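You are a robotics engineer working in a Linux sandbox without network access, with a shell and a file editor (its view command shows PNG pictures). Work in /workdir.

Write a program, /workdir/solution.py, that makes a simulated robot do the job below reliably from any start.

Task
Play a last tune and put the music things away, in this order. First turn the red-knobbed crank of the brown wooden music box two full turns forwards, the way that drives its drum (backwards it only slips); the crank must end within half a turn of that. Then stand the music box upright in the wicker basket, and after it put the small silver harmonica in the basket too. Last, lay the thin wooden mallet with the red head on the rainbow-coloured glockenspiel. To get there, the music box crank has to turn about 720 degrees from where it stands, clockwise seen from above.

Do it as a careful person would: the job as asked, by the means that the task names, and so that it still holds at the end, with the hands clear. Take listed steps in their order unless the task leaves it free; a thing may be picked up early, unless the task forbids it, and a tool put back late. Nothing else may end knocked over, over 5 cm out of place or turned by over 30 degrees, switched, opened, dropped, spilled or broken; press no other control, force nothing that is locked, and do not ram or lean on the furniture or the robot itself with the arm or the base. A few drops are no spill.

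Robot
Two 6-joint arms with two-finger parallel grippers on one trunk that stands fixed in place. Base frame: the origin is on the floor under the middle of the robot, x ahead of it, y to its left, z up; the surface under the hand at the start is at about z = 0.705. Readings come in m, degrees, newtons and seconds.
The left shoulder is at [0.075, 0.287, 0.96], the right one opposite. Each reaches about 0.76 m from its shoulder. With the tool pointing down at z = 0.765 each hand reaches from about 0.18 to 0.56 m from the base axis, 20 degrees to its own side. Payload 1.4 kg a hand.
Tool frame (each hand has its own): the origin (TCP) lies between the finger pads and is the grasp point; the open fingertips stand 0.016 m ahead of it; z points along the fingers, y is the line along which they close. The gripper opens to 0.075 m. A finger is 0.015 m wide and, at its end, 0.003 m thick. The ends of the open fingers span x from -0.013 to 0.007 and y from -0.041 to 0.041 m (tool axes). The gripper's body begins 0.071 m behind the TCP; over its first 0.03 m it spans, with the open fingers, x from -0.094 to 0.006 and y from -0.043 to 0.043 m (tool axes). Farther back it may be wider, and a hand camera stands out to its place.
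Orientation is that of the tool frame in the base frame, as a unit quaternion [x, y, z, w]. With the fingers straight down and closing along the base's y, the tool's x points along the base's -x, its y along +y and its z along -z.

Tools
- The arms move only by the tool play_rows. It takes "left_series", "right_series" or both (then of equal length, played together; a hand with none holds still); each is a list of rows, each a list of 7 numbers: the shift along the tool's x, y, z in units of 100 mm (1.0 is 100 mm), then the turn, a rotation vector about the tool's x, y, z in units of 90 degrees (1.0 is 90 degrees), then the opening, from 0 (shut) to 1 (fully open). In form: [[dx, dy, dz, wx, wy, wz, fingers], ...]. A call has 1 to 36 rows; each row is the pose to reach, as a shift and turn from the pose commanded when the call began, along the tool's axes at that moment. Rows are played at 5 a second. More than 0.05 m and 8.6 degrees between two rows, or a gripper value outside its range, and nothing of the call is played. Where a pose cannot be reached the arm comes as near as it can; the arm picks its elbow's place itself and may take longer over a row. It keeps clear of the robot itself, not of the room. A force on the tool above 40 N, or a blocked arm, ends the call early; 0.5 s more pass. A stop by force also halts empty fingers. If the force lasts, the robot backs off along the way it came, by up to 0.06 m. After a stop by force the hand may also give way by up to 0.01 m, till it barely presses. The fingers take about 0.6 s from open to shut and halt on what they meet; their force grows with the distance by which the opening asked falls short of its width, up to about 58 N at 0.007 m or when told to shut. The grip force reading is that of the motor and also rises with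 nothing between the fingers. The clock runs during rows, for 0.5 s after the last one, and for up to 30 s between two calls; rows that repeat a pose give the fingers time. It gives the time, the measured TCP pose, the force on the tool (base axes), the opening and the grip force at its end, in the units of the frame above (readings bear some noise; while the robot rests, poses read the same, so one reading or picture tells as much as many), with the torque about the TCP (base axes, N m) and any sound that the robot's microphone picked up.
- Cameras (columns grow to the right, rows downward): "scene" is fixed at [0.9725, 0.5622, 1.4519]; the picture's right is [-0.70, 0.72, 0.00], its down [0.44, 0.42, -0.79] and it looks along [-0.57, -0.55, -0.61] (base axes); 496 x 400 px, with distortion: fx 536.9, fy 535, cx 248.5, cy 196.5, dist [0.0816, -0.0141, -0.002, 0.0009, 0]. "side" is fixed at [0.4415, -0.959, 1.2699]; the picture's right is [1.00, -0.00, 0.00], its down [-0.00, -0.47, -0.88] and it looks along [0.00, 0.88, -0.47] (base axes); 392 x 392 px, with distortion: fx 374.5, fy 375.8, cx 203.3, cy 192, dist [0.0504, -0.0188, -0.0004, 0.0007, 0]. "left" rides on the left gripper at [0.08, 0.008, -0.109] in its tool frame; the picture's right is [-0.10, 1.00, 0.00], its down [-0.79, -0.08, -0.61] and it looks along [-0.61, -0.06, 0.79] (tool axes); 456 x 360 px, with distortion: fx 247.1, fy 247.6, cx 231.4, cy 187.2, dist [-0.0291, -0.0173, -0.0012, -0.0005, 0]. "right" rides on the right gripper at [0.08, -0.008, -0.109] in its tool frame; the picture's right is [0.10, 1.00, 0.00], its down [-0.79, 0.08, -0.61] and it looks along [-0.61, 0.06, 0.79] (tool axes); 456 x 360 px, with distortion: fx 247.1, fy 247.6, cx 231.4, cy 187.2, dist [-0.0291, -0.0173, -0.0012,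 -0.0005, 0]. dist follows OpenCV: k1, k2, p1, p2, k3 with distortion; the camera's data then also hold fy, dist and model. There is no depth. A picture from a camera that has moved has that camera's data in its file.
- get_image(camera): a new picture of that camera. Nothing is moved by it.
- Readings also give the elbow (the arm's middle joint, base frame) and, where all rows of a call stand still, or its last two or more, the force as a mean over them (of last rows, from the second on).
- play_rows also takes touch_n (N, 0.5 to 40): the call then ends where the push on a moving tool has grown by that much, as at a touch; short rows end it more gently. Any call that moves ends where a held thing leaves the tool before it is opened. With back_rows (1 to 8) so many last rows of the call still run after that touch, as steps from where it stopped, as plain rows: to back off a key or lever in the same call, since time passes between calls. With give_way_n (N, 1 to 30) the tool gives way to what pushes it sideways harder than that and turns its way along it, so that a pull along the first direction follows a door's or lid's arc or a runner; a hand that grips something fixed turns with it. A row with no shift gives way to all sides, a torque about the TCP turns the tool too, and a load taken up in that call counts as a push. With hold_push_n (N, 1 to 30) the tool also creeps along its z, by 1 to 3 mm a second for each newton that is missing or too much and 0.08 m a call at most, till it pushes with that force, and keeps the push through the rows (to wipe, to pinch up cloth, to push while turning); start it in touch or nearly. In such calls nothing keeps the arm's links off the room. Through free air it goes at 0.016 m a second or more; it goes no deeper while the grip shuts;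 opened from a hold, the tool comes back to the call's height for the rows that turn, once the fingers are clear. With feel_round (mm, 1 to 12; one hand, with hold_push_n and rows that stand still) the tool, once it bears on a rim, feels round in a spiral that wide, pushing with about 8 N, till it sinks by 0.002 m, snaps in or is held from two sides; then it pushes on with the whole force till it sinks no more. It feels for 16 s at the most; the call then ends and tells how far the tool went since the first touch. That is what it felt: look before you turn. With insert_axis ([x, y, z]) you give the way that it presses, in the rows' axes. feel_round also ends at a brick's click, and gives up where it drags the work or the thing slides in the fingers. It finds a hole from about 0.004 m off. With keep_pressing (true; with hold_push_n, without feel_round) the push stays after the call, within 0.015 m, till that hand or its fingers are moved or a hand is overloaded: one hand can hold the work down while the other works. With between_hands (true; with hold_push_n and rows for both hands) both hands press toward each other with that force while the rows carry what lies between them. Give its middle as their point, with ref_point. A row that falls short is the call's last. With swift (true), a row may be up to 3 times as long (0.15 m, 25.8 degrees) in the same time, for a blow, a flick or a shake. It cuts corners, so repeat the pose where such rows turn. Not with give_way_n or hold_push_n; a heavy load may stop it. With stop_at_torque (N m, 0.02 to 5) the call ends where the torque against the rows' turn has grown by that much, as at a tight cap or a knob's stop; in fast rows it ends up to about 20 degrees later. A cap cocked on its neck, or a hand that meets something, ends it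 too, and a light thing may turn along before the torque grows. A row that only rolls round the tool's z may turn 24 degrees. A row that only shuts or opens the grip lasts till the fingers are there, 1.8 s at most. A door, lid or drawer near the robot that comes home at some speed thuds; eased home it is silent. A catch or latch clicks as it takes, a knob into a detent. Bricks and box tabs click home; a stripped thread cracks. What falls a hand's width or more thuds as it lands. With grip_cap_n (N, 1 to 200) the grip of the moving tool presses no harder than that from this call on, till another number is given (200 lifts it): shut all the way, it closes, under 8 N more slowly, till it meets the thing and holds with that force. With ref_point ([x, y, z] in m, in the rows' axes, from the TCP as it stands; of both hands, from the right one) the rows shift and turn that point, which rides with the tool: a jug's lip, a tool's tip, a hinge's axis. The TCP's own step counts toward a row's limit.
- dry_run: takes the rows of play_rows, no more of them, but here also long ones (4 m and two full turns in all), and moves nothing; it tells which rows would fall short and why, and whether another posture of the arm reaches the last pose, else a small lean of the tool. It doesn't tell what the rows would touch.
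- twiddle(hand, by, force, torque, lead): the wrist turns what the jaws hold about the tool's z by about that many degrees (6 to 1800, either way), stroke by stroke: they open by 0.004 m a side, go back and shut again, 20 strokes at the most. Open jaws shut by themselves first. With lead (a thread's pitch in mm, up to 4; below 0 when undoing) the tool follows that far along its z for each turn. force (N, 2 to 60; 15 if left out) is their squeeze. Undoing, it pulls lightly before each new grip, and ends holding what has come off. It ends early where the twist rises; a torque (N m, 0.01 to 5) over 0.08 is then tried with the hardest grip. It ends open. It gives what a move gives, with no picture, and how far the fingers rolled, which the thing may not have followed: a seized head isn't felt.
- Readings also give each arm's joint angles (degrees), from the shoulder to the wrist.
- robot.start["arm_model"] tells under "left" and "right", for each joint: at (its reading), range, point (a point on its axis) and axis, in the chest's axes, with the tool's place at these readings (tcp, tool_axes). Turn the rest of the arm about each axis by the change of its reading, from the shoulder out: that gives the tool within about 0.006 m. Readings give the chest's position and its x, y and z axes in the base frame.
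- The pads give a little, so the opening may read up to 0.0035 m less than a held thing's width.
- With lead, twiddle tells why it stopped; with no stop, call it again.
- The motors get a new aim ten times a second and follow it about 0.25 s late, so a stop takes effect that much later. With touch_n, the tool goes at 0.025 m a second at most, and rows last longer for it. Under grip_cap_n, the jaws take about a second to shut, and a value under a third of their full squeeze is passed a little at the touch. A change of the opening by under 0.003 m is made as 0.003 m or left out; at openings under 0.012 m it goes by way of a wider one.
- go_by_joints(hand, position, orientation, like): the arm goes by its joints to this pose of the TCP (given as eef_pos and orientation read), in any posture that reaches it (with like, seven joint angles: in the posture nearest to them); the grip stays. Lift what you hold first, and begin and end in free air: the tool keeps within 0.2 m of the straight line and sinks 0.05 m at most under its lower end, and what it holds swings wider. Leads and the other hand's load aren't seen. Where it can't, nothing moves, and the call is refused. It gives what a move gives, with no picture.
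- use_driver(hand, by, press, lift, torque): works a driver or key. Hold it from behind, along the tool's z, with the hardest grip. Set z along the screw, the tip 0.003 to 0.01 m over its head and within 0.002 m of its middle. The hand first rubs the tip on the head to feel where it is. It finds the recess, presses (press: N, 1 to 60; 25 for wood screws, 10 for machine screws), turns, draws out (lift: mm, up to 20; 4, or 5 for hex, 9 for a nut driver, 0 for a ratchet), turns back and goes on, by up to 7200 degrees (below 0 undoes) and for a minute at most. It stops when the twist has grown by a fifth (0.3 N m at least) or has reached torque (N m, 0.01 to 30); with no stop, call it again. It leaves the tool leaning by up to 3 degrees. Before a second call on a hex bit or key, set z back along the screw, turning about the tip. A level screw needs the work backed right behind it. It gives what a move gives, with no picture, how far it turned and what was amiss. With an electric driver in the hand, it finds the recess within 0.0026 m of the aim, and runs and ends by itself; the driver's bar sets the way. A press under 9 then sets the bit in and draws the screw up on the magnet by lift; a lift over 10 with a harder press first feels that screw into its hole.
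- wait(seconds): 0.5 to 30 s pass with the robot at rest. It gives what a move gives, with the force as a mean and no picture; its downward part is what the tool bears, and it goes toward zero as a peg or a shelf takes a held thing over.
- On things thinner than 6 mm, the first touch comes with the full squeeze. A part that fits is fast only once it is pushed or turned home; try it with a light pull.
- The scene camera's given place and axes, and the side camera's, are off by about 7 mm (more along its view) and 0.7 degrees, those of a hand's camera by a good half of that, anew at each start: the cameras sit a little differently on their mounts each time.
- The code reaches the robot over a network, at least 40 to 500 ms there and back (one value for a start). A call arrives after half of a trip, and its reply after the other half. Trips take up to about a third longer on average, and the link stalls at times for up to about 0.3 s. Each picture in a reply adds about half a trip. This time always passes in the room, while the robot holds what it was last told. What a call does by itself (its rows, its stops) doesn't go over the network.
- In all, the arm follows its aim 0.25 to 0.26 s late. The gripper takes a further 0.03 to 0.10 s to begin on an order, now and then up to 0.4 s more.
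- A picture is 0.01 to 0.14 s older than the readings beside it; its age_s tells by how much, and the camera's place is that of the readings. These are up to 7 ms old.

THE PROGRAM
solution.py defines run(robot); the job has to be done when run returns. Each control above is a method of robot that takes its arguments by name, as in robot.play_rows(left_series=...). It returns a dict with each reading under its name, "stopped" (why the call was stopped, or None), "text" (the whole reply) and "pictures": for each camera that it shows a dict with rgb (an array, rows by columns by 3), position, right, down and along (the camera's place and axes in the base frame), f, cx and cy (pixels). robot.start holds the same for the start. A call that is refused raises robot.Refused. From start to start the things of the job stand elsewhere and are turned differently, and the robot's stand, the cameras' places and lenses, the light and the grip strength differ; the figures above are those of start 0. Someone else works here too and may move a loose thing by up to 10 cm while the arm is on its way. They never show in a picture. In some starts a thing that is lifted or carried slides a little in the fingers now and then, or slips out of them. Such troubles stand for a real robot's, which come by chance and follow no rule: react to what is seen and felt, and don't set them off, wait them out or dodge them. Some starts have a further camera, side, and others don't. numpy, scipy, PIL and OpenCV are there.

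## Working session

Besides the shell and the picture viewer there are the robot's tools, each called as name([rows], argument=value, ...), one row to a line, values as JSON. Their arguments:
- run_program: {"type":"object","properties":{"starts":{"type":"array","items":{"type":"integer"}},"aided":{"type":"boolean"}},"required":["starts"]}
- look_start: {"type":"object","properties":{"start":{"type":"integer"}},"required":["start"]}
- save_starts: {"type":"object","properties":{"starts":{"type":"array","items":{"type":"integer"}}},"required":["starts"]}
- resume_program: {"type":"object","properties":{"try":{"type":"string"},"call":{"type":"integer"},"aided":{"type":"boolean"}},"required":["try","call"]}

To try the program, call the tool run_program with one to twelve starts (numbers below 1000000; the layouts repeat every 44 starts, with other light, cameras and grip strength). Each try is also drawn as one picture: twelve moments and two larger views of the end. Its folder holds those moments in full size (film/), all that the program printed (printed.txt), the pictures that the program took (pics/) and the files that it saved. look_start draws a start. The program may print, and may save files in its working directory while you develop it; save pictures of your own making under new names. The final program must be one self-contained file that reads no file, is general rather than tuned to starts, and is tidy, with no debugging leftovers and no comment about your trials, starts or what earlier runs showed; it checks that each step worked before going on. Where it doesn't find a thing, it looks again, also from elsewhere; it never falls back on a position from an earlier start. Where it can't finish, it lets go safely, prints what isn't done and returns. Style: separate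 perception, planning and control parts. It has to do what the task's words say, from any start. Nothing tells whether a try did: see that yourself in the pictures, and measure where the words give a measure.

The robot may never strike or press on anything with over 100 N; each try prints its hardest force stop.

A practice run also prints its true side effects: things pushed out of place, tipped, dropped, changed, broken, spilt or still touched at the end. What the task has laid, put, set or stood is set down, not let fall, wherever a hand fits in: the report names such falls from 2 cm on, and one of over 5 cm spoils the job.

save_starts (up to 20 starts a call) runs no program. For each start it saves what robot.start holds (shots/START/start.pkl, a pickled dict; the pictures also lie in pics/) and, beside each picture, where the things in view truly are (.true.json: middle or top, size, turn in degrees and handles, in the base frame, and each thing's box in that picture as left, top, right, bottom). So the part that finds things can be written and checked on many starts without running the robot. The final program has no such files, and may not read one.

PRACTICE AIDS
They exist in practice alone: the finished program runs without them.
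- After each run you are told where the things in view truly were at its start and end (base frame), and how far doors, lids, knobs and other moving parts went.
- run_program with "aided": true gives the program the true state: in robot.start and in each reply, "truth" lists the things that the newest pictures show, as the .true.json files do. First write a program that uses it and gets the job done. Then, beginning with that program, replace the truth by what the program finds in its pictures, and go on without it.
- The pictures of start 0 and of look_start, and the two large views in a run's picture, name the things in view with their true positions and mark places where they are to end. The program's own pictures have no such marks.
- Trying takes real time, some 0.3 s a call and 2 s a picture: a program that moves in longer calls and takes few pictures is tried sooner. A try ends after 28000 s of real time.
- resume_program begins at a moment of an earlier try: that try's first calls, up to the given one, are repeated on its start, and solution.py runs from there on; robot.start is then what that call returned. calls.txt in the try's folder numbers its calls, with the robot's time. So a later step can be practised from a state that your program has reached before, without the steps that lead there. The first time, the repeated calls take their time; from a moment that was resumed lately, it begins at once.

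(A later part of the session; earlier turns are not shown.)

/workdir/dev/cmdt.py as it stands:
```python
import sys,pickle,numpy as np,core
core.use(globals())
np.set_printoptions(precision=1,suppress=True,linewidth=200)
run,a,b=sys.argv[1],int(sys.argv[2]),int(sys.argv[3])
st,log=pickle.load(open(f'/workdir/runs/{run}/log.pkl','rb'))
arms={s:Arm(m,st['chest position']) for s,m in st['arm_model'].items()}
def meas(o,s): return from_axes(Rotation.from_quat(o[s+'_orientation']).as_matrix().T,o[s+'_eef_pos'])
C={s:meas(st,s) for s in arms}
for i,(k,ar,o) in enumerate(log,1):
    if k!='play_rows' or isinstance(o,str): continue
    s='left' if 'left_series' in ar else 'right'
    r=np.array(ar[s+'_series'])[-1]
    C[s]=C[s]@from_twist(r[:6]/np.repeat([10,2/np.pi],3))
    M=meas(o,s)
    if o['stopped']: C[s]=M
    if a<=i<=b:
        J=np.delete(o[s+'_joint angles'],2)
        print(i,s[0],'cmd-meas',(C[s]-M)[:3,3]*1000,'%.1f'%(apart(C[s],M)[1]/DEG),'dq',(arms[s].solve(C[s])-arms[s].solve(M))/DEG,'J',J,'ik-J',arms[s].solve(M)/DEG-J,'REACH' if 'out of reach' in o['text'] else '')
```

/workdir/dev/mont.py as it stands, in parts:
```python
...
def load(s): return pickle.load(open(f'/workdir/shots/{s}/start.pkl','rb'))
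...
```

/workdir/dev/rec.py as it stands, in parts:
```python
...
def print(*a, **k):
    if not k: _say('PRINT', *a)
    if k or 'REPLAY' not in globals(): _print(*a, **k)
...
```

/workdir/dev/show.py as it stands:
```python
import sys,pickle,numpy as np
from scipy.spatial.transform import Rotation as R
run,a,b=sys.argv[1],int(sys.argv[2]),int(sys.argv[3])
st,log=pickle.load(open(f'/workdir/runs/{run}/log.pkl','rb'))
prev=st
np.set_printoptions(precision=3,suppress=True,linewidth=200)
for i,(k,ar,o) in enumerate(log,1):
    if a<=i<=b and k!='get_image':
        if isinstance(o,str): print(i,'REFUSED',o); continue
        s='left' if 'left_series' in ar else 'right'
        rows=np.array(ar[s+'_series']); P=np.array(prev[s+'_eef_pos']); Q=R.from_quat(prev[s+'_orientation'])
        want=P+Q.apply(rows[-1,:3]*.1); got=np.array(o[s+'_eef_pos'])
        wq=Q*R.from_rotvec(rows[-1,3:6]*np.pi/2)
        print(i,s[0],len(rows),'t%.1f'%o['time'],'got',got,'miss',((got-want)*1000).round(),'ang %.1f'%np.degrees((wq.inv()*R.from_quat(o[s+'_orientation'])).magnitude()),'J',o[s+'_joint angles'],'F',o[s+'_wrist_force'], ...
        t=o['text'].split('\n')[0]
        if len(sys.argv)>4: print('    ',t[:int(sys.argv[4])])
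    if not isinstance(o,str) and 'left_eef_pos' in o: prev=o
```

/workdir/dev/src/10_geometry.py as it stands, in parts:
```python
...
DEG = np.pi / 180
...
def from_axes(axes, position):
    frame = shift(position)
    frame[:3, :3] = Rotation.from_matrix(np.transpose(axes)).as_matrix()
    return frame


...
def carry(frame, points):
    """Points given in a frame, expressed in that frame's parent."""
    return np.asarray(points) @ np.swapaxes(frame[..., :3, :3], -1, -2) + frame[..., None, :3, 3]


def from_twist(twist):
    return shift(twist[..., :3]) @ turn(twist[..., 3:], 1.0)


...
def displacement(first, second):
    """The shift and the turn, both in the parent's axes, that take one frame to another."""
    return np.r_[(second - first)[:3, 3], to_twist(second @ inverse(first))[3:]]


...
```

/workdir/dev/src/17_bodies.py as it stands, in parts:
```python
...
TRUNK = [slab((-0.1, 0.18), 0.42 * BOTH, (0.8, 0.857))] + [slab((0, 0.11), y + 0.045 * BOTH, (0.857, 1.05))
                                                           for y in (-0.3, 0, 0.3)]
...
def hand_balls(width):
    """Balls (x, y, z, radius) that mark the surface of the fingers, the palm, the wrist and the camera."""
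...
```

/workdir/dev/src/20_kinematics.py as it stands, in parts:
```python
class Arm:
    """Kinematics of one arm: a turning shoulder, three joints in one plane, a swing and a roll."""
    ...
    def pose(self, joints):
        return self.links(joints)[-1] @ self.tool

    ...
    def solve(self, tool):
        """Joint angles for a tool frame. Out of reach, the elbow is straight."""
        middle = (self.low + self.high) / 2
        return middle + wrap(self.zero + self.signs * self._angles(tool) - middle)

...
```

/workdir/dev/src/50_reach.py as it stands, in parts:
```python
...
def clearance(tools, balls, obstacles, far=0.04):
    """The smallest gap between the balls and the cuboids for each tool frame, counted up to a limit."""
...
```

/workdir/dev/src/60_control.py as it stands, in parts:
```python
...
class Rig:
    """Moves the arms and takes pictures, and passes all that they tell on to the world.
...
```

View /workdir/runs/011_start40/film.png

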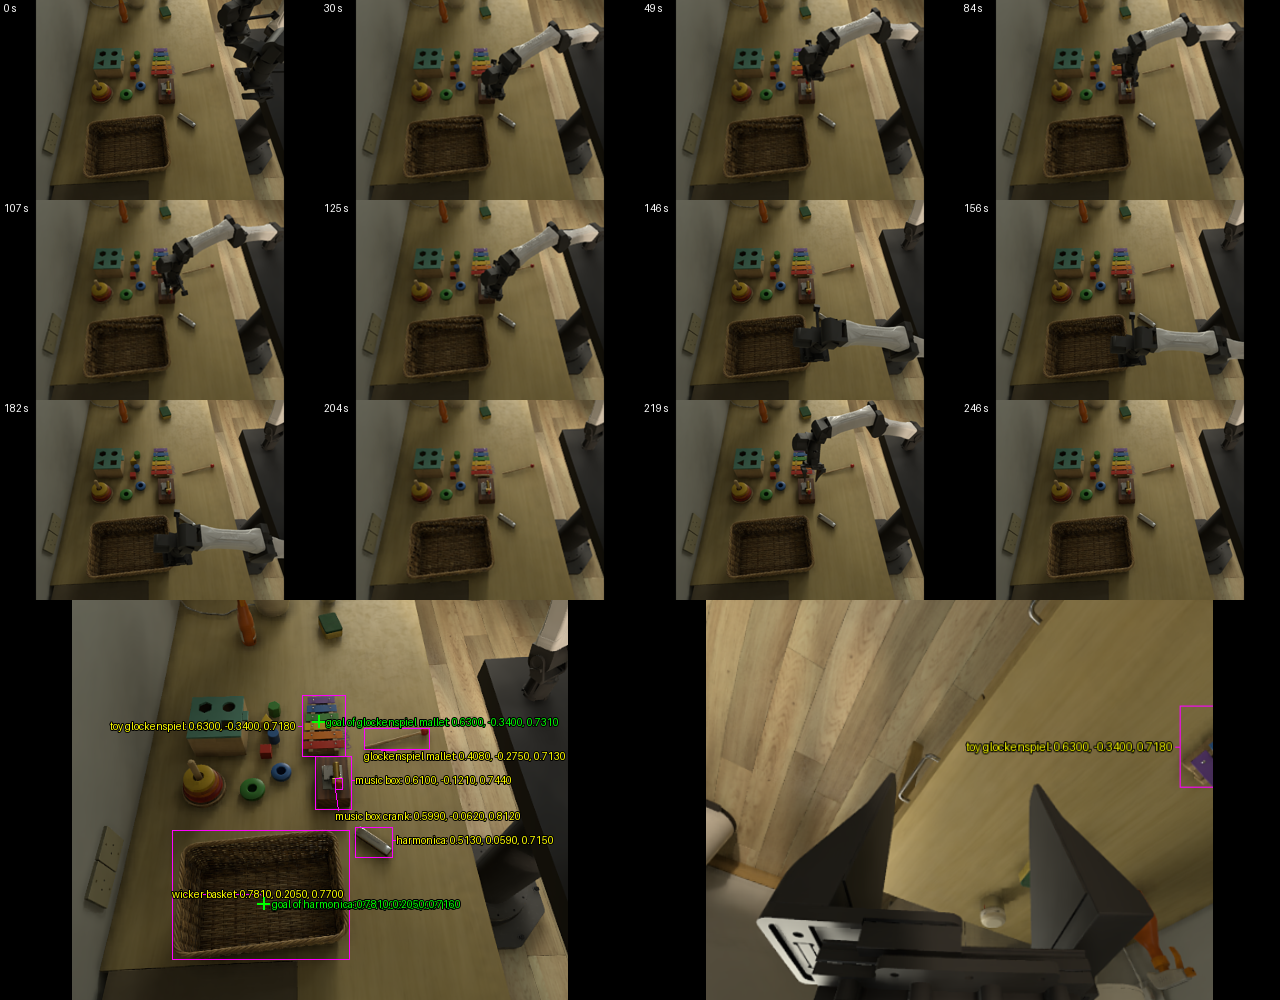

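```bash
cd /workdir; python dev/show.py 011_start40 45 98 | cut -c1-200; python - <<'E'
import pickle,numpy as np,re
for r in ('40','1','15'):
    st,log=pickle.load(open(f'runs/011_start{r}/log.pkl','rb'))
    for i,(k,a,o) in enumerate(log,1):
        if k=='play_rows' and not isinstance(o,str):
            for l in o['text'].split('\n'):
                if 'out of reach' in l or 'stopped' in l: print(r,i,len([v for k,v in a.items() if 'series' in k][0]),l[:230])
E
```

```text
45 r 22 t140.8 got [ 0.201 -0.562  1.001] miss [-0.  1. -2.] ang 0.5 J [-61.3, 14.9, 0.0, 82.8, 81.7, 91.0, 0.2] F [-0.6, 2.8, -2.4] w 0.0746
46 l 18 t145.3 got [0.633 0.214 0.916] miss [ 3. -1. 13.] ang 1.8 J [3.7, 62.2, 0.0, 28.2, 71.5, 88.0, 96.6] F [-12.8, 0.9, -1.9] w 0.0561
50 l 8 t150.7 got [0.627 0.225 0.861] miss [ -5.  -1. -22.] ang 2.6 J [2.7, 67.2, 0.0, 29.6, 70.6, 88.4, 96.0] F [13.8, -0.1, -0.2] w 0.0561
54 l 8 t155.2 got [0.64  0.215 0.853] miss [ 4.  4. 14.] ang 1.5 J [3.4, 69.5, 0.0, 27.6, 68.3, 87.8, 97.7] F [3.6, 0.9, 0.8] w 0.0561
58 l 5 t158.9 got [0.628 0.22  0.822] miss [-8. -5. -4.] ang 1.5 J [3.0, 72.1, 0.0, 28.3, 68.8, 87.9, 96.0] F [-31.2, 0.9, -3.2] w 0.0561
59 l 5 t161.3 got [0.634 0.219 0.83 ] miss [ -8.  -0. -10.] ang 2.0 J [3.1, 71.6, 0.0, 27.8, 68.5, 87.8, 96.7] F [-7.8, 0.0, -1.5] w 0.0561
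60 l 3 t166.0 got [0.633 0.219 0.83 ] miss [-0.  0. -1.] ang 0.3 J [3.1, 71.3, 0.0, 28.6, 68.0, 87.7, 96.9] F [-27.8, 0.3, -0.3] w 0.0079
61 l 10 t168.8 got [0.612 0.223 0.828] miss [18. -2.  5.] ang 4.0 J [3.0, 69.3, 0.0, 32.0, 71.1, 88.5, 96.6] F [8.4, -1.2, -0.3] w 0.0086
62 l 3 t170.8 got [0.612 0.222 0.824] miss [-0. -1. -4.] ang 0.2 J [3.1, 69.3, 0.0, 33.0, 70.2, 88.5, 96.6] F [5.0, -0.2, -0.2] w 0.0561
63 l 8 t173.3 got [0.597 0.225 0.901] miss [-14.   1.  -4.] ang 0.5 J [2.7, 54.2, 0.0, 45.3, 68.6, 88.0, 96.5] F [10.2, -0.6, 1.6] w 0.0561
67 l 3 t180.6 got [0.62  0.224 0.906] miss [ 0. -1. 15.] ang 1.8 J [2.7, 62.8, 0.0, 28.2, 75.0, 88.0, 96.1] F [-13.0, 0.9, -2.2] w 0.0561
71 l 7 t185.8 got [0.627 0.224 0.869] miss [ 4.  0. -1.] ang 1.2 J [2.7, 67.4, 0.0, 27.4, 72.6, 88.3, 95.8] F [-11.8, 0.1, -1.1] w 0.0561
75 l 10 t189.1 got [0.621 0.223 0.841] miss [-8.  3.  2.] ang 1.6 J [2.9, 70.4, 0.0, 27.1, 72.8, 88.5, 96.4] F [7.2, -0.3, -1.1] w 0.0561
76 l 8 t191.6 got [0.621 0.223 0.91 ] miss [ 1. -2.  5.] ang 0.8 J [2.8, 61.3, 0.0, 30.5, 73.4, 88.1, 96.4] F [14.2, -0.5, 1.7] w 0.0561
80 l 17 t203.5 got [0.209 0.572 0.994] miss [1. 5. 2.] ang 1.3 J [-61.8, 13.9, 0.0, 85.0, 76.5, 88.6, -1.8] F [3.4, 4.7, 2.9] w 0.075
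81 r 22 t209.0 got [ 0.595 -0.089  0.884] miss [-1. -1.  5.] ang 0.7 J [14.9, 62.4, 0.0, 35.7, 61.8, 53.4, -70.9] F [-3.8, -1.5, 0.2] w 0.0515
85 r 8 t213.4 got [ 0.599 -0.09   0.819] miss [2. 2. 3.] ang 1.1 J [14.9, 71.5, 0.0, 31.6, 60.2, 54.0, -69.8] F [0.0, 0.5, 0.8] w 0.0515
87 r 8 t216.3 got [ 0.596 -0.091  0.776] miss [-1. -2.  2.] ang 0.9 J [14.9, 78.6, 0.0, 26.6, 61.3, 54.0, -71.0] F [-0.3, -0.2, 1.1] w 0.0515
88 r 9 t219.1 got [ 0.594 -0.093  0.886] miss [ -2.   0. -11.] ang 1.3 J [14.6, 64.7, 0.0, 30.3, 66.3, 53.4, -71.1] F [0.7, 0.1, -0.3] w 0.0515
92 r 22 t230.2 got [ 0.201 -0.56   1.006] miss [ 4. -2. -1.] ang 1.4 J [-61.0, 14.0, 0.0, 82.7, 82.1, 91.0, 0.1] F [2.7, -3.2, 1.4] w 0.0746
93 l 18 t234.5 got [0.642 0.27  0.911] miss [12. 48.  6.] ang 5.7 J [-1.9, 67.8, 0.0, 18.0, 75.6, 88.2, 89.6] F [-9.8, 0.7, -3.3] w 0.0561
97 l 17 t241.9 got [0.622 0.394 0.941] miss [ 412. -174.  -62.] ang 32.3 J [-13.9, 60.1, 0.0, 26.0, 71.4, 89.6, 71.7] F [8.5, 1.7, -0.6] w 0.075
98 l 14 t245.6 got [0.209 0.568 1.018] miss [-3.  0. 15.] ang 1.5 J [-61.0, 15.0, 0.0, 78.5, 83.2, 89.4, -1.7] F [3.0, 4.7, 3.6] w 0.075
40 62 3 left hand out of reach, approached as far as the arm can: row 1 (row 1: the arm can't take that pose from this posture; short by 0.0 m and 4.0 degrees)
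40 75 10 stopped in row 4 (left hand): the force on the tool passed its limit at 40 N (the readings are from after the stop); the commanded pose is now the measured one
40 87 8 stopped in row 7 (right hand): the force on the tool passed its limit at 40 N (the readings are from after the stop); the commanded pose is now the measured one
40 93 18 left hand out of reach, approached as far as the arm can: row 16 (row 16: the arm can't take that pose from this posture; short by 0.01 m and 1.0 degrees)
40 97 17 stopped in row 6 (left hand): the force on the tool passed its limit at 40 N (the readings are from after the stop); the commanded pose is now the measured one
1 145 8 left hand out of reach, approached as far as the arm can: row 1 (row 1: the arm can't take that pose from this posture; short by 0.004 m and 1.0 degrees)
1 156 3 left hand out of reach, approached as far as the arm can: row 1 (row 1: the arm can't take that pose from this posture; short by 0.0 m and 5.0 degrees)
1 157 11 left hand out of reach, approached as far as the arm can: row 2 (row 2: the arm can't take that pose from this posture; short by 0.031 m and 0.0 degrees)
1 222 3 left hand out of reach, approached as far as the arm can: row 1 (row 1: the arm can't take that pose from this posture; short by 0.0 m and 5.0 degrees)
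1 223 8 left hand out of reach, approached as far as the arm can: row 2 (row 2: the arm can't take that pose from this posture; short by 0.024 m and 1.0 degrees)
15 98 6 stopped in row 6 (left hand): the arm was blocked; the commanded pose is now the measured one
```

```bash
cd /workdir/dev; cat > fr.py <<'E'
import sys,pickle,glob,numpy as np,core
core.use(globals())
np.set_printoptions(precision=2,suppress=True,linewidth=200)
def jac(arm,q):
    T=arm.pose(q);return np.array([displacement(T,arm.pose(q+1e-5*e))/1e-5 for e in np.eye(6)]).T
for f in sorted(glob.glob('/workdir/runs/01[01]*/log.pkl')):
    st,log=pickle.load(open(f,'rb'))
    arms={s:Arm(m,st['chest position']) for s,m in st['arm_model'].items()}
    T={s:[] for s in arms};E=[]
    for k,ar,o in log:
        if k!='play_rows' or isinstance(o,str): continue
        s='left' if 'left_series' in ar else 'right'
        if o[s+'_grasp_force']>5: continue
        q=np.radians(np.delete(o[s+'_joint angles'],2))
        T[s].append(jac(arms[s],q).T@np.r_[o[s+'_wrist_force'],o[s+'_wrist_torque']]);E.append((q[2]/DEG,np.linalg.norm(o[s+'_wrist_force'])))
    print(f[14:25],*[np.percentile(np.abs(T[s]),[90],axis=0)[0] for s in T if T[s]],'maxF by bend',[round(max([f for b,f in E if lo<=b<hi]+[0])) for lo,hi in((0,30),(30,35),(35,40),(40,50),(50,70),(70,170))])
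arm=arms['left']
for b in (26,30,35,40,45,50,60):
    q=np.radians([3,85-b/2,b,60,88,90]);Ji=np.linalg.inv(jac(arm,q).T)[:3]
    print(b,Ji[0],Ji[2])
E
python fr.py
```

```text
010_start11 [0.3  1.04 1.71 1.77 0.14 0.32] [0.51 1.   1.74 1.47 0.14 0.18] maxF by bend [11, 9, 9, 5, 6, 7]
010_start17 [0.48 0.8  1.5  1.22 0.21 0.21] [0.19 0.59 1.3  1.05 0.15 0.14] maxF by bend [2, 7, 0, 0, 5, 8]
010_start28 [0.29 1.1  1.85 1.61 0.2  0.24] [0.38 0.84 1.12 0.82 0.18 0.16] maxF by bend [5, 9, 11, 0, 3, 5]
011_start1/ [0.52 1.91 2.51 2.28 0.19 0.31] [0.67 1.26 2.04 2.38 0.18 0.41] maxF by bend [14, 14, 3, 0, 7, 8]
011_start15 [0.4  1.06 1.95 1.89 0.21 0.33] [0.27 0.85 2.03 2.55 0.19 0.21] maxF by bend [12, 4, 8, 12, 10, 6]
011_start40 [0.92 1.82 2.91 3.19 0.19 0.61] [0.61 1.38 1.97 1.98 0.2  0.36] maxF by bend [31, 14, 4, 10, 0, 7]
011_start9/ [0.63 2.01 2.82 2.94 0.17 0.51] [0.52 0.98 1.82 1.51 0.16 0.21] maxF by bend [13, 15, 14, 8, 7, 7]
26 [ -0.1   17.73 -35.47  17.74  -0.04  -0.09] [-0.    1.79 -7.56  5.77 -0.   -0.  ]
30 [ -0.1   13.49 -26.78  13.3   -0.03  -0.09] [ 0.    0.88 -5.73  4.84 -0.    0.  ]
35 [ -0.1   10.43 -20.52  10.09  -0.03  -0.09] [-0.    0.23 -4.41  4.18 -0.   -0.  ]
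40 [ -0.1    8.55 -16.66   8.12  -0.03  -0.1 ] [ 0.   -0.19 -3.6   3.79  0.    0.  ]
45 [ -0.1    7.28 -14.05   6.77  -0.02  -0.1 ] [ 0.   -0.48 -3.05  3.53  0.    0.  ]
50 [ -0.1    6.36 -12.16   5.8   -0.02  -0.1 ] [ 0.   -0.7  -2.65  3.35  0.    0.  ]
60 [-0.11  5.14 -9.63  4.49 -0.01 -0.11] [-0.   -1.02 -2.12  3.15 -0.   -0.  ]
```

```bash
cd /workdir; cut -c1-150 runs/011_start15/trace.txt | grep -v "locate \(glock\|malle\|harmo\|music\) ok" | awk '$1>50' | grep -v "locate baske UNS" | head -70
```

```text
 51 locate baske ok (0.495 0.411 0.705 -1) le 0.95/0.2 sc 0.69/1.0 si 0.66/0.6 true (0.500 0.413 0) 
 52 follow l to (0.327 0.467 0.859 -91) lean 0 off [-1, 1, 0] F [0, -1, 1] w 0.0556 
 55 locate baske ok (0.494 0.411 0.705 -1) le 0.95/0.2 sc 0.67/1.0 si 0.67/0.4 true (0.500 0.413 0) 
 56 follow l to (0.327 0.467 0.824 -91) lean 0 off [0, -1, 0] F [0, 0, 1] w 0.0556 
 59 locate baske ok (0.495 0.411 0.705 -1) le 0.00/0.0 sc 0.68/0.9 si 0.73/0.4 true (0.500 0.413 0) 
 60 fingers left ask 0.0000 got 0.0096 
 61 follow l to (0.423 0.440 0.824 -91) lean 0 off [-3, 2, 0] F [-6, -1, 0] w 0.0104 
 62 fingers left ask 0.0560 got 0.0560 
 63 follow l to (0.420 0.441 0.887 -91) lean 1 off [-1, -1, -1] F [-1, 0, -2] w 0.0560 
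 66 locate baske ok (0.592 0.388 0.705 -1) sc 0.79/1.0 si 0.79/0.5 le 0.94/0.2 true (0.597 0.391 0) 
 66 locate mallet unknown 
 66 read_crank True -722 true 720.4 
 66 basket_aid None 
 66 transfer music box left g[0] cost 2.2 (0.546 0.421 0.714 -1) 
 67 follow l to (0.511 0.140 0.888 61) lean 10 off [2, 0, 0] F [3, -1, 1] w 0.0520 
 69 follow l to (0.511 0.139 0.813 61) lean 9 off [1, 1, 2] F [0, 0, 2] w 0.0520 
 71 follow l to (0.511 0.139 0.778 61) lean 9 off [-1, -1, 0] F [0, 0, 2] w 0.0520 
 73 fingers left ask 0.0000 got 0.0296 
 74 follow l to (0.509 0.137 0.951 59) lean 11 off [-3, -2, -14] F [6, -2, -3] w 0.0296 
 76 follow l to (0.572 0.431 0.968 178) lean 24 off [-3, 0, -8] F [-4, 0, -5] w 0.0296 
 79 locate music UNSEEN (0.557 0.423 0.879 -1) sc 0.71/0.6 si 0.00/0.5 le 0.61/0.7 true (0.553 0.419 0) 
 79 locate baske ok (0.591 0.390 0.706 -0) sc 0.85/0.8 si 0.73/0.5 le 0.74/0.3 true (0.597 0.391 0) 
 79 locate mallet unknown 
 80 follow l to (0.557 0.432 0.965 178) lean 21 off [1, 1, -7] F [-2, -2, -4] w 0.0296 
 81 follow l to (0.559 0.433 0.818 179) lean 9 off [1, 1, 6] F [-3, 0, -4] w 0.0296 
 84 locate baske ok (0.591 0.390 0.706 -0) le 0.70/0.1 sc 0.81/0.7 si 0.78/0.3 true (0.597 0.391 0) 
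 85 follow l to (0.560 0.433 0.776 179) lean 9 off [-2, 1, 8] F [-9, -2, 0] w 0.0296 
 86 fingers left ask 0.0456 got 0.0456 
 87 follow l to (0.558 0.433 0.888 180) lean 14 off [-2, 1, -4] F [1, 1, -1] w 0.0456 
 90 locate baske ok (0.591 0.390 0.706 -0) sc 0.78/0.9 si 0.81/0.6 le 0.66/0.3 true (0.597 0.391 0) 
 93 locate baske ok (0.592 0.390 0.706 -0) sc 0.77/0.9 si 0.81/0.6 le 0.67/0.3 true (0.597 0.391 0) 
 93 basket_aid None 
 93 transfer harmonica left g[35] cost 5.2 (0.531 0.342 0.714 180) 
 94 follow l to (0.275 0.384 0.888 -177) lean 12 off [1, 1, 6] F [4, 1, 0] w 0.0536 
 96 follow l to (0.275 0.384 0.760 -177) lean 12 off [-1, -1, -2] F [0, 0, 2] w 0.0536 
 98 PRINT Trying again: the left arm was stopped: stopped in row 6 (left hand): the arm was blocked; the commanded pose is now the measured one.
 99 follow l to (0.274 0.382 0.888 -177) lean 13 off [0, -1, 1] F [-1, -1, -2] w 0.0536 
102 locate music UNSEEN (0.530 0.423 0.713 1) sc 0.56/0.7 si 0.00/0.0 le 0.00/0.0 +18 true (0.536 0.424 1) 
102 locate baske ok (0.592 0.389 0.706 -0) sc 0.81/1.0 si 0.80/0.6 le 0.00/0.0 true (0.597 0.391 0) 
102 basket_aid None 
102 transfer harmonica left g[35] cost 5.2 (0.532 0.341 0.714 180) 
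103 follow l to (0.276 0.383 0.888 -177) lean 12 off [1, 1, 0] F [-2, -1, -1] w 0.0536 
105 follow l to (0.276 0.383 0.760 -177) lean 12 off [-3, -1, -2] F [-2, 0, 2] w 0.0536 
107 follow l to (0.276 0.383 0.726 -177) lean 12 off [0, -1, 0] F [-1, 0, 2] w 0.0536 
109 fingers left ask 0.0000 got 0.0272 
110 follow l to (0.276 0.382 0.889 -177) lean 12 off [1, -2, -1] F [0, 0, -3] w 0.0272 
112 follow l to (0.561 0.341 0.923 180) lean 14 off [2, 0, 1] F [-5, 1, -2] w 0.0272 
115 locate baske ok (0.592 0.389 0.706 -1) sc 0.82/0.8 si 0.80/0.7 le 0.84/0.3 true (0.597 0.391 0) 
115 locate malle UNSEEN (0.259 -0.151 0.705 130) sc 0.80/0.8 si 0.00/0.6 le 0.00/0.0 +18 true (0.272 -0.148 130) 
116 follow l to (0.575 0.342 0.927 -179) lean 18 off [-2, 0, 2] F [-5, 1, 0] w 0.0272 
117 follow l to (0.578 0.342 0.790 -179) lean 9 off [0, 1, -2] F [-9, -1, 0] w 0.0272 
120 locate baske ok (0.592 0.389 0.706 -0) le 0.00/0.0 sc 0.76/0.6 si 0.77/0.4 true (0.597 0.391 0) 
121 follow l to (0.578 0.342 0.754 -179) lean 8 off [-2, -1, 5] F [8, 1, 4] w 0.0272 
122 fingers left ask 0.0432 got 0.0432 
123 follow l to (0.571 0.341 0.889 -179) lean 14 off [-1, -1, -3] F [-3, -1, -2] w 0.0432 
126 locate baske ok (0.592 0.389 0.706 -0) sc 0.81/0.7 si 0.78/0.6 le 0.83/0.2 true (0.597 0.391 0) 
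126 locate malle UNSEEN (0.260 -0.151 0.705 130) sc 0.79/0.8 si 0.00/0.6 le 0.00/0.0 +18 true (0.272 -0.148 130) 
129 locate baske ok (0.592 0.389 0.706 -0) sc 0.78/0.7 si 0.71/0.6 le 0.82/0.2 true (0.597 0.391 0) 
130 follow l to (0.424 0.425 0.887 -90) lean 1 off [2, 2, 3] F [5, 3, 0] w 0.0564 
133 locate baske ok (0.592 0.389 0.706 -0) le 0.86/0.2 sc 0.80/0.9 si 0.71/0.5 true (0.597 0.391 0) 
134 follow l to (0.424 0.425 0.860 -90) lean 1 off [0, -1, 1] F [0, 0, 2] w 0.0564 
137 locate baske ok (0.592 0.389 0.705 -1) le 0.85/0.2 sc 0.80/0.9 si 0.75/0.4 true (0.597 0.391 0) 
138 follow l to (0.425 0.425 0.825 -91) lean 1 off [-1, 1, 0] F [0, 0, 1] w 0.0564 
141 locate baske ok (0.592 0.389 0.705 -0) le 0.00/0.0 sc 0.81/0.9 si 0.85/0.2 true (0.597 0.391 0) 
142 follow l to (0.424 0.425 0.825 -90) lean 1 off [0, -1, -2] F [1, 1, 0] w 0.0564 
143 follow l to (0.424 0.425 0.825 -90) lean 1 off [0, 0, 2] F [2, 0, -2] w 0.0564 
144 fingers left ask 0.0000 got 0.0104 
145 follow l to (0.333 0.449 0.825 -90) lean 1 off [24, 2, 3] F [7, 0, -1] w 0.0080 
146 fingers left ask 0.0560 got 0.0556 
147 follow l to (0.337 0.450 0.887 -90) lean 1 off [-1, 0, -2] F [1, 0, -2] w 0.0556 
```

```bash
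cd /workdir/dev; python cmdt.py 011_start40 44 62 | cut -c1-150;  python cmdt.py 011_start1 138 157 | cut -c1-150; python cmdt.py 011_start15 94 98 | cut -c1-150; python cmdt.py 011_start15 142 147 | cut -c1-150; cd ..; python dev/show.py 011_start15 96 98; python dev/show.py 011_start15 105 107
```

```text
45 r cmd-meas [-1.7  0.2  1.9] 0.5 dq [-0.5 -0.3 -0.   0.2 -0.4 -0.1] J [-61.3  14.9  82.8  81.7  91.    0.2] ik-J [ 0.   0.1 -0.1  0.1 -0.  -0. ] 
46 l cmd-meas [-0.4  0.2 -8.8] 1.1 dq [ 0.1  1.7 -1.6  1.   0.3  0.2] J [ 3.7 62.2 28.2 71.5 88.  96.6] ik-J [-0.  -0.3  0.6 -0.4  0.   0. ] 
50 l cmd-meas [ 3.6  1.1 13.7] 1.6 dq [-0.  -0.7 -1.4  0.6  0.3 -0.1] J [ 2.7 67.2 29.6 70.6 88.4 96. ] ik-J [ 0.  -0.1  0.   0.1  0.   0.1] 
54 l cmd-meas [-0.2 -2.4 -0. ] 0.2 dq [ 0.2 -0.4  0.8 -0.5  0.   0.1] J [ 3.4 69.5 27.6 68.3 87.8 97.7] ik-J [ 0.1 -0.1  0.1 -0.1  0.1  0. ] 
58 l cmd-meas [7.6 2.5 4.2] 1.6 dq [-0.3  1.  -2.6  0.  -0.1 -0.2] J [ 3.  72.1 28.3 68.8 87.9 96. ] ik-J [ 0.1 -0.2  0.3 -0.1  0.   0. ] 
59 l cmd-meas [15.1  2.8 14.7] 3.6 dq [-0.4  1.5 -5.5  0.4 -0.2  0.1] J [ 3.1 71.6 27.8 68.5 87.8 96.7] ik-J [-0.  -0.1  0.2 -0.1  0.1 -0. ] 
60 l cmd-meas [15.4  2.7 15.3] 3.7 dq [-0.4  1.7 -6.   0.6 -0.1 -0.1] J [ 3.1 71.3 28.6 68.  87.7 96.9] ik-J [-0.   0.  -0.1  0.1  0.1 -0. ] 
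61 l cmd-meas [-2.5  4.6  8.2] 0.6 dq [-0.4 -0.7 -0.6  1.6  0.3 -0.7] J [ 3.  69.3 32.  71.1 88.5 96.6] ik-J [-0.  -0.3  0.5 -0.3 -0.1 -0.1] 
62 l cmd-meas [-2.2  5.1 12.4] 0.5 dq [-0.4 -0.9 -1.2  2.2  0.4 -0.8] J [ 3.1 69.3 33.  70.2 88.5 96.6] ik-J [-0.1 -0.1  0.1 -0.  -0.1 -0. ] REACH
138 l cmd-meas [-2.5  0.3 -5.9] 1.0 dq [-0.1  1.  -0.2  0.  -0.5  0.1] J [ 22.3  43.7  91.4  40.9  86.  -34. ] ik-J [-0.  -0.   0.1 -0.1  0.  -0. ] 
139 l cmd-meas [ 4.7 -2.2 18.2] 3.1 dq [-0.1 -2.  -1.3  0.2 -0.2  0.3] J [ 22.1  35.3  69.   74.   85.7 -33.9] ik-J [-0.  -0.1  0.1  0.   0.1 -0.1] 
141 l cmd-meas [11.7  1.8 25. ] 5.1 dq [-0.2 -1.9 -1.4 -1.8  0.   0.3] J [ -2.2  59.1  26.4  78.5  86.5 -29.2] ik-J [-0.  -0.2  0.5 -0.2  0.1 -0. ] 
145 l cmd-meas [25.3 -1.4 35.6] 9.2 dq [ 0.5 -1.8 -3.4 -3.8  0.7 -0.7] J [ -2.3  63.6  17.2  84.4  86.4 -29.1] ik-J [ 0.1  0.1 -0.   0.   0.  -0. ] RE
146 l cmd-meas [25.8 -3.6 36.9] 9.1 dq [ 0.8 -1.4 -3.6 -3.8  0.9 -1.2] J [ -2.1  52.6  35.3  71.2  87.2 -29.4] ik-J [-0.  -0.2  0.5 -0.4 -0.   0. ] 
150 l cmd-meas [23.3 -5.2 33. ] 8.8 dq [ 1.  -2.6 -0.6 -5.3  0.8 -1.3] J [ -2.   55.7  28.3  75.4  87.  -29.4] ik-J [-0.1 -0.3  0.4 -0.3  0.  -0. ] 
151 l cmd-meas [37.4 -2.  41.8] 9.3 dq [ 0.5 -1.2 -5.9 -2.   0.4 -1.2] J [ -2.   75.8  19.5  74.2  86.3 -29.8] ik-J [-0.  -0.   0.1 -0.   0.  -0. ] 
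155 l cmd-meas [33.1 -0.7 27. ] 6.6 dq [  0.5   6.5 -18.5   5.6   1.   -0.9] J [ -2.   71.7  32.4  64.   86.9 -29.4] ik-J [-0.1  0.2 -0.2  0.2 -0.1 -0
156 l cmd-meas [47.3  0.1 36.8] 9.8 dq [  0.5   6.6 -20.8   4.6   1.   -0.9] J [ -2.1  71.8  34.5  65.2  86.7 -29.4] ik-J [ 0.  -0.   0.1 -0.1  0.1 -0
157 l cmd-meas [ 15.2  -5.7 202.8] 22.5 dq [  1.3 -30.9  16.5  -7.9   1.8  -0.8] J [ -2.1  76.9  23.7  71.7  86.7 -29.4] ik-J [-0.1  0.1 -0.1  0.1 -0.
94 l cmd-meas [ 0.6  1.1 -0. ] 0.6 dq [-0.1 -0.3  0.3 -0.5  0.2  0.1] J [-16.7  14.7 111.   63.9  93.3 -15.6] ik-J [ 0.1 -0.1  0.  -0.   0.1 -0. ] 
96 l cmd-meas [-2.  -1.9 -3.1] 0.8 dq [ 0.2  0.9 -0.2  0.1 -0.1  0.5] J [-16.8  33.2 122.   35.4  92.4 -15.7] ik-J [-0.   0.1 -0.1  0.   0.  -0.1] 
98 l cmd-meas [0. 0. 0.] 0.0 dq [0. 0. 0. 0. 0. 0.] J [-16.   39.5 121.9  29.7  93.4 -14.8] ik-J [-0.   0.1 -0.   0.1  0.   0.1] 
142 l cmd-meas [-0.5 -0.5 -0.3] 0.2 dq [ 0.1  0.   0.   0.1  0.1 -0. ] J [-24.2  36.3  93.3  49.5  91.4  63.4] ik-J [-0.  -0.  -0.   0.   0.   0.1] 
143 l cmd-meas [1.2 1.9 2.5] 0.5 dq [-0.3 -0.2 -0.3  0.  -0.3 -0.4] J [-24.7  36.2  92.5  50.6  90.4  62.4] ik-J [ 0.1  0.  -0.   0.   0.1  0. ] 
144 l cmd-meas [5.4 1.  2.7] 1.2 dq [ 0.1 -0.2 -0.4 -0.6 -0.3  0.1] J [-25.   36.2  92.6  51.3  90.5  61.9] ik-J [ 0.   0.   0.  -0.1 -0.   0. ] 
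145 l cmd-meas [-25.2   0.7  -0.7] 5.5 dq [-0.8 -0.6  0.7  4.1  3.5 -0.4] J [-34.2  23.2 113.   37.8  87.8  52.6] ik-J [-0.   0.  -0.   0.1  0.  -0. ]
146 l cmd-meas [-4.7  1.1  2.8] 1.1 dq [-0.1 -0.7  0.2  0.9  1.  -0.3] J [-35.   23.3 113.6  41.1  90.3  52.4] ik-J [ 0.1  0.  -0.1  0.   0.   0.1] 
147 l cmd-meas [1.2 3.1 6.5] 1.2 dq [-0.1 -0.9 -0.5  0.3  0.3 -0.3] J [-35.   17.3 106.3  54.6  90.4  52.5] ik-J [-0.   0.1 -0.   0.1 -0.  -0.1] 
96 l 10 t195.7 got [0.281 0.387 0.756] miss [4. 4. 3.] ang 1.4 J [-16.8, 33.2, 0.0, 122.0, 35.4, 92.4, -15.7] F [0.3, 0.2, 1.7] w 0.0536
98 l 6 t197.8 got [0.28  0.385 0.724] miss [-2. -2. -1.] ang 0.9 J [-16.0, 39.5, 0.0, 121.9, 29.7, 93.4, -14.8] F [0.6, 0.7, -0.1] w 0.0536
105 l 9 t208.9 got [0.278 0.386 0.757] miss [6. 1. 3.] ang 1.2 J [-16.8, 33.3, 0.0, 121.8, 36.1, 92.7, -14.9] F [-1.7, -0.3, 2.2] w 0.0536
107 l 7 t211.1 got [0.282 0.385 0.724] miss [-1. -1. -0.] ang 0.7 J [-16.3, 39.4, 0.0, 121.7, 29.9, 92.9, -15.2] F [-1.2, 0.5, 2.3] w 0.0536
```

```bash
cd /workdir/dev; cat > fr2.py <<'E'
import sys,pickle,glob,numpy as np,core
core.use(globals())
np.set_printoptions(precision=2,suppress=True,linewidth=200)
def meas(o,s): return from_axes(Rotation.from_quat(o[s+'_orientation']).as_matrix().T,o[s+'_eef_pos'])
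def data(f):
    st,log=pickle.load(open(f,'rb'))
    arms={s:Arm(m,st['chest position']) for s,m in st['arm_model'].items()}
    C={s:meas(st,s) for s in arms};D={s:[] for s in arms};bad=set()
    for k,ar,o in log:
        if k!='play_rows' or isinstance(o,str): continue
        s='left' if 'left_series' in ar else 'right'
        T=C[s]@from_twist(np.array(ar[s+'_series'])[:,:6]/Rig.ROW_UNITS);C[s]=T[-1];M=meas(o,s)
        if 'out of reach' in o['text']: bad.add(s)
        if o['stopped']: C[s]=M;bad.discard(s);D[s].append((arms[s].solve(M)[None],arms[s].solve(M),0));continue
        q=arms[s].solve(M)
        D[s].append((arms[s].solve(T),q,s not in bad and o[s+'_grasp_force']<5 and q[2]>36*DEG and M[2,3]>.79))
    return D
def pred(D,F):
    out=[];m=D[0][0][0].copy()
    for cs,q,ok in D:
        for c in cs: m=np.clip(m,c-F,c+F)
        if ok: out.append((q-m)/DEG)
    return np.array(out)
if __name__=='__main__':
  for f in sorted(glob.glob('/workdir/runs/%s*/log.pkl'%sys.argv[1])):
    for s,D in data(f).items():
        if sum(d[2] for d in D)<8: continue
        Fs=np.arange(0,1.3,.05);R=np.array([pred(D,np.full(6,x*DEG)) for x in Fs]);sd=R.std(1);b=sd.argmin(0)
        print(f[14:25],s[0],R.shape[1],'F',Fs[b],'sd',sd.min(0),'sd0',sd[0],'mean',R.mean(1)[b,range(6)])
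E
python fr2.py '01[01]'
```

```text
010_start11 r 25 F [0.15 0.8  0.4  0.3  0.25 0.15] sd [0.16 0.23 0.41 0.31 0.22 0.17] sd0 [0.2  0.82 0.56 0.43 0.27 0.21] mean [ 0.02  0.1   0.05  0.04 -0.05 -0.02]
010_start17 l 26 F [0.15 0.7  0.35 0.2  0.2  0.25] sd [0.14 0.3  0.37 0.27 0.18 0.18] sd0 [0.19 0.76 0.49 0.32 0.23 0.28] mean [-0.04  0.07  0.07  0.08 -0.03 -0.02]
010_start28 r 24 F [0.15 0.55 0.3  0.2  0.1  0.25] sd [0.13 0.29 0.39 0.24 0.13 0.15] sd0 [0.17 0.62 0.48 0.29 0.16 0.25] mean [ 0.01  0.    0.16 -0.01  0.01  0.02]
011_start1/ l 8 F [0.15 0.6  0.   0.   0.35 0.35] sd [0.07 0.46 0.58 0.53 0.26 0.12] sd0 [0.15 0.74 0.58 0.53 0.39 0.36] mean [-0.02 -0.14  0.45 -0.25 -0.02 -0.06]
011_start15 l 37 F [0.1  0.65 0.25 0.15 0.1  0.2 ] sd [0.11 0.25 0.4  0.34 0.2  0.19] sd0 [0.15 0.67 0.49 0.36 0.24 0.26] mean [ 0.01  0.04  0.01  0.01 -0.02 -0.02]
011_start9/ l 15 F [0.2  0.75 0.45 0.15 0.25 0.25] sd [0.08 0.29 0.51 0.5  0.17 0.13] sd0 [0.21 0.79 0.67 0.52 0.28 0.27] mean [ 0.01 -0.06  0.33 -0.22  0.05  0.  ]
011_start9/ r 30 F [0.15 0.75 0.4  0.15 0.1  0.2 ] sd [0.12 0.18 0.24 0.17 0.18 0.17] sd0 [0.19 0.74 0.45 0.23 0.22 0.23] mean [-0.    0.14 -0.03  0.01 -0.11  0.02]
```

```bash
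cd /workdir/dev; cat > fr3.py <<'E'
from fr2 import *
F=np.radians([.15,.7,.35,.2,.2,.22])
for f in sorted(glob.glob('/workdir/runs/01[01]*/log.pkl')):
    st,log=pickle.load(open(f,'rb'))
    arms={s:Arm(m,st['chest position']) for s,m in st['arm_model'].items()}
    C={s:meas(st,s) for s in arms};m={s:arms[s].solve(C[s]) for s in arms};bad=set()
    for i,(k,ar,o) in enumerate(log,1):
        if k!='play_rows' or isinstance(o,str): continue
        s='left' if 'left_series' in ar else 'right';A=arms[s]
        T=C[s]@from_twist(np.array(ar[s+'_series'])[:,:6]/Rig.ROW_UNITS);C[s]=T[-1];M=meas(o,s);q=A.solve(M)
        for c in A.solve(T): m[s]=np.clip(m[s],c-F,c+F)
        if 'out of reach' in o['text']: bad.add(s)
        if o['stopped']: C[s]=M;bad.discard(s)
        if s not in bad and o[s+'_grasp_force']>30 and o[s+'_gripper_width']>.0285 and M[2,3]>.81:
            arm=-np.array([(A.pose(q+1e-5*e)-M)[2,3]/1e-5 for e in np.eye(6)])
            print(f[14:25],i,s[0],'el %.0f'%(q[2]/DEG),'lever',arm[1:5],'sag',((q-m[s])/DEG)[1:])
E
python fr3.py
```

```text
010_start11 63 l el 31 lever [-3.2  -3.42 -3.66 -3.74] sag [0.21 2.61 0.3  0.01 0.16]
010_start11 65 l el 81 lever [-1.37 -1.48 -1.73 -1.75] sag [ 1.03  0.33  1.02  0.4  -0.05]
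010_start11 69 l el 81 lever [-1.35 -1.46 -1.71 -1.73] sag [ 0.84  0.73  0.86  0.16 -0.  ]
010_start11 70 l el 99 lever [-1.88 -2.02 -2.24 -2.27] sag [0.64 1.14 0.39 0.1  0.22]
010_start17 55 l el 83 lever [-4.07 -4.18 -4.43 -4.42] sag [ 1.03  0.72 -0.45  0.26 -0.22]
010_start17 57 l el 25 lever [-10.96 -11.18 -11.41 -11.47] sag [ 2.36 -0.62  1.57  0.72 -0.08]
010_start17 61 l el 52 lever [-6.08 -6.26 -6.51 -6.51] sag [ 1.23  1.08  0.67  0.97 -0.48]
010_start17 62 l el 68 lever [-6.56 -6.76 -7.01 -7.  ] sag [ 1.15  0.45  0.74  1.13 -0.29]
010_start28 57 l el 34 lever [-0.38 -0.6  -0.85 -0.91] sag [ 1.55  1.29  0.81 -0.85  0.11]
010_start28 58 l el 31 lever [-0.34 -0.55 -0.79 -0.86] sag [ 1.81  1.51  0.44 -0.65  0.15]
010_start28 59 l el 46 lever [0.45 0.26 0.01 0.02] sag [ 0.9   0.06  0.2   1.07 -0.14]
010_start28 63 l el 49 lever [0.65 0.45 0.21 0.22] sag [ 2.03 -0.65  0.6   0.82 -0.13]
010_start28 64 l el 74 lever [0.64 0.45 0.2  0.21] sag [ 1.13  0.31  0.11  0.68 -0.04]
011_start1/ 34 r el 30 lever [ 0.14 -0.09 -0.34 -0.5 ] sag [ 2.16  0.19  3.1  -0.3  -0.09]
011_start1/ 36 r el 25 lever [ 0.17 -0.07 -0.31 -0.47] sag [-0.32  6.81 -0.73 -0.12 -0.19]
011_start1/ 37 r el 28 lever [ 0.23 -0.   -0.25 -0.41] sag [ 2.16  0.99  2.75 -0.15 -0.22]
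011_start1/ 38 r el 52 lever [ 0.25  0.05 -0.2  -0.34] sag [ 1.83  1.07  2.1  -0.31 -0.02]
011_start1/ 139 l el 69 lever [2.1  1.95 1.7  1.72] sag [ 1.29  0.91  0.04  0.13 -0.08]
011_start1/ 141 l el 27 lever [5.1  4.87 4.63 4.59] sag [ 2.64  1.05  2.    0.16 -0.09]
011_start15 74 l el 49 lever [-4.32 -4.51 -4.76 -4.79] sag [ 1.33  0.64 -0.02 -0.82 -0.02]
011_start15 76 l el 29 lever [-6.01 -6.22 -6.46 -6.52] sag [ 2.03  0.49  1.26 -0.09 -0.18]
011_start15 80 l el 30 lever [-5.79 -6.01 -6.24 -6.3 ] sag [ 2.26  0.88  0.63 -0.12  0.02]
011_start15 81 l el 36 lever [-5.48 -5.72 -5.97 -5.99] sag [ 0.95  1.45 -0.43 -0.22 -0.14]
011_start9/ 100 r el 63 lever [-0.22 -0.39 -0.64 -0.62] sag [ 1.38  1.09 -0.41  0.12 -0.12]
011_start9/ 102 r el 54 lever [-0.53 -0.71 -0.96 -0.94] sag [ 1.14  0.6   0.31 -0.43 -0.18]
011_start9/ 125 l el 33 lever [5.86 5.65 5.4  5.37] sag [ 1.02  1.68  0.99 -0.13  0.14]
011_start9/ 127 l el 28 lever [5.6  5.38 5.15 5.12] sag [ 0.68  1.7   0.58 -0.04 -0.18]
011_start9/ 131 l el 29 lever [5.44 5.22 4.98 4.96] sag [ 1.85 -1.12  1.78 -0.53 -0.17]
```

```bash
cd /workdir/dev; python - <<'E'
from fr2 import *
np.set_printoptions(precision=3,suppress=True,linewidth=200)
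st,log=pickle.load(open('/workdir/runs/011_start15/log.pkl','rb'))
for i in (96,98,107):
    o=log[i-1][2];M=meas(o,'left');b=hand_balls(.054)
    print(i,M[:3,2],'cam',carry(M,[[.08,.008,-.109]]),'gap',clearance(M,b,TRUNK),'wrist',carry(M,[[-.044,0,-.125],[-.044,0,-.24]]),o['left_elbow'])
print(log[97][2]['text'][:100]);print(np.array(log[97][1]['left_series']).round(3))
print(st['pictures']['scene']['position'],st['pictures']['side']['position'])
E
cut -c1-150 ../runs/011_start15/trace.txt | awk '$1>=95 && $1<=109' | grep harmo; ls ../runs/011_start15/film; grep -n "^9[5-9]\|^10[5-9]" ../runs/011_start15/calls.txt
```

```text
96 [-0.189 -0.013 -0.982] cam [[0.222 0.395 0.878]] gap 0.025407575070858 wrist [[0.347 0.389 0.87 ]
 [0.369 0.39  0.983]] [0.2181, 0.3481, 1.1811]
98 [-0.203  0.004 -0.979] cam [[0.224 0.391 0.847]] gap 0.021692991256713867 wrist [[0.348 0.385 0.837]
 [0.372 0.385 0.95 ]] [0.2409, 0.352, 1.1639]
107 [-0.195 -0.005 -0.981] cam [[0.224 0.393 0.847]] gap 0.02240586280822754 wrist [[0.349 0.387 0.838]
 [0.372 0.387 0.951]] [0.24, 0.353, 1.1639]
time: 197.8
left_eef_pos: [0.2799, 0.3852, 0.7237]
left_orientation: [-0.008, 0.995, 0.003, -0.102]

[[ 0.    -0.    -0.     0.    -0.    -0.     0.72 ]
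 [-0.032  0.006  0.024 -0.017  0.     0.002  0.72 ]
 [-0.034  0.003  0.119 -0.016  0.003  0.002  0.72 ]
 [-0.052  0.004  0.213 -0.016  0.003  0.002  0.72 ]
 [-0.078  0.007  0.305 -0.016  0.002  0.002  0.72 ]
 [-0.078  0.007  0.305 -0.016  0.002  0.002  0.72 ]]
[ 0.87  -0.35   1.553] [-0.062  0.856  1.123]
 95 locate harmo ok (0.239 0.382 0.704 -177) le 0.96/1.0 true (0.249 0.382 -177) 
 97 locate harmo ok (0.240 0.381 0.705 -177) le 0.78/1.0 true (0.249 0.382 -177) 
102 locate harmo ok (0.240 0.381 0.705 -177) sc 0.76/0.7 si 0.92/0.9 le 0.92/1.0 true (0.249 0.382 -177) 
102 transfer harmonica left g[35] cost 5.2 (0.532 0.341 0.714 180) 
104 locate harmo ok (0.240 0.381 0.705 -177) le 0.92/1.0 true (0.249 0.382 -177) 
106 locate harmo ok (0.240 0.381 0.705 -177) le 0.79/1.0 true (0.249 0.382 -177) 
108 locate harmo ok (0.240 0.381 0.706 -177) le 0.71/1.0 true (0.249 0.382 -177) 
00_0s.png
01_25s.png
02_58s.png
03_97s.png
04_123s.png
05_141s.png
06_177s.png
07_201s.png
08_236s.png
09_250s.png
10_293s.png
11_316s.png
95:95 192.9 s get_image
96:96 195.7 s play_rows
97:97 195.7 s get_image
98:98 197.8 s play_rows
99:99 200.6 s play_rows
105:105 208.9 s play_rows
106:106 208.9 s get_image
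107:107 211.1 s play_rows
108:108 211.2 s get_image
109:109 212.7 s play_rows
```

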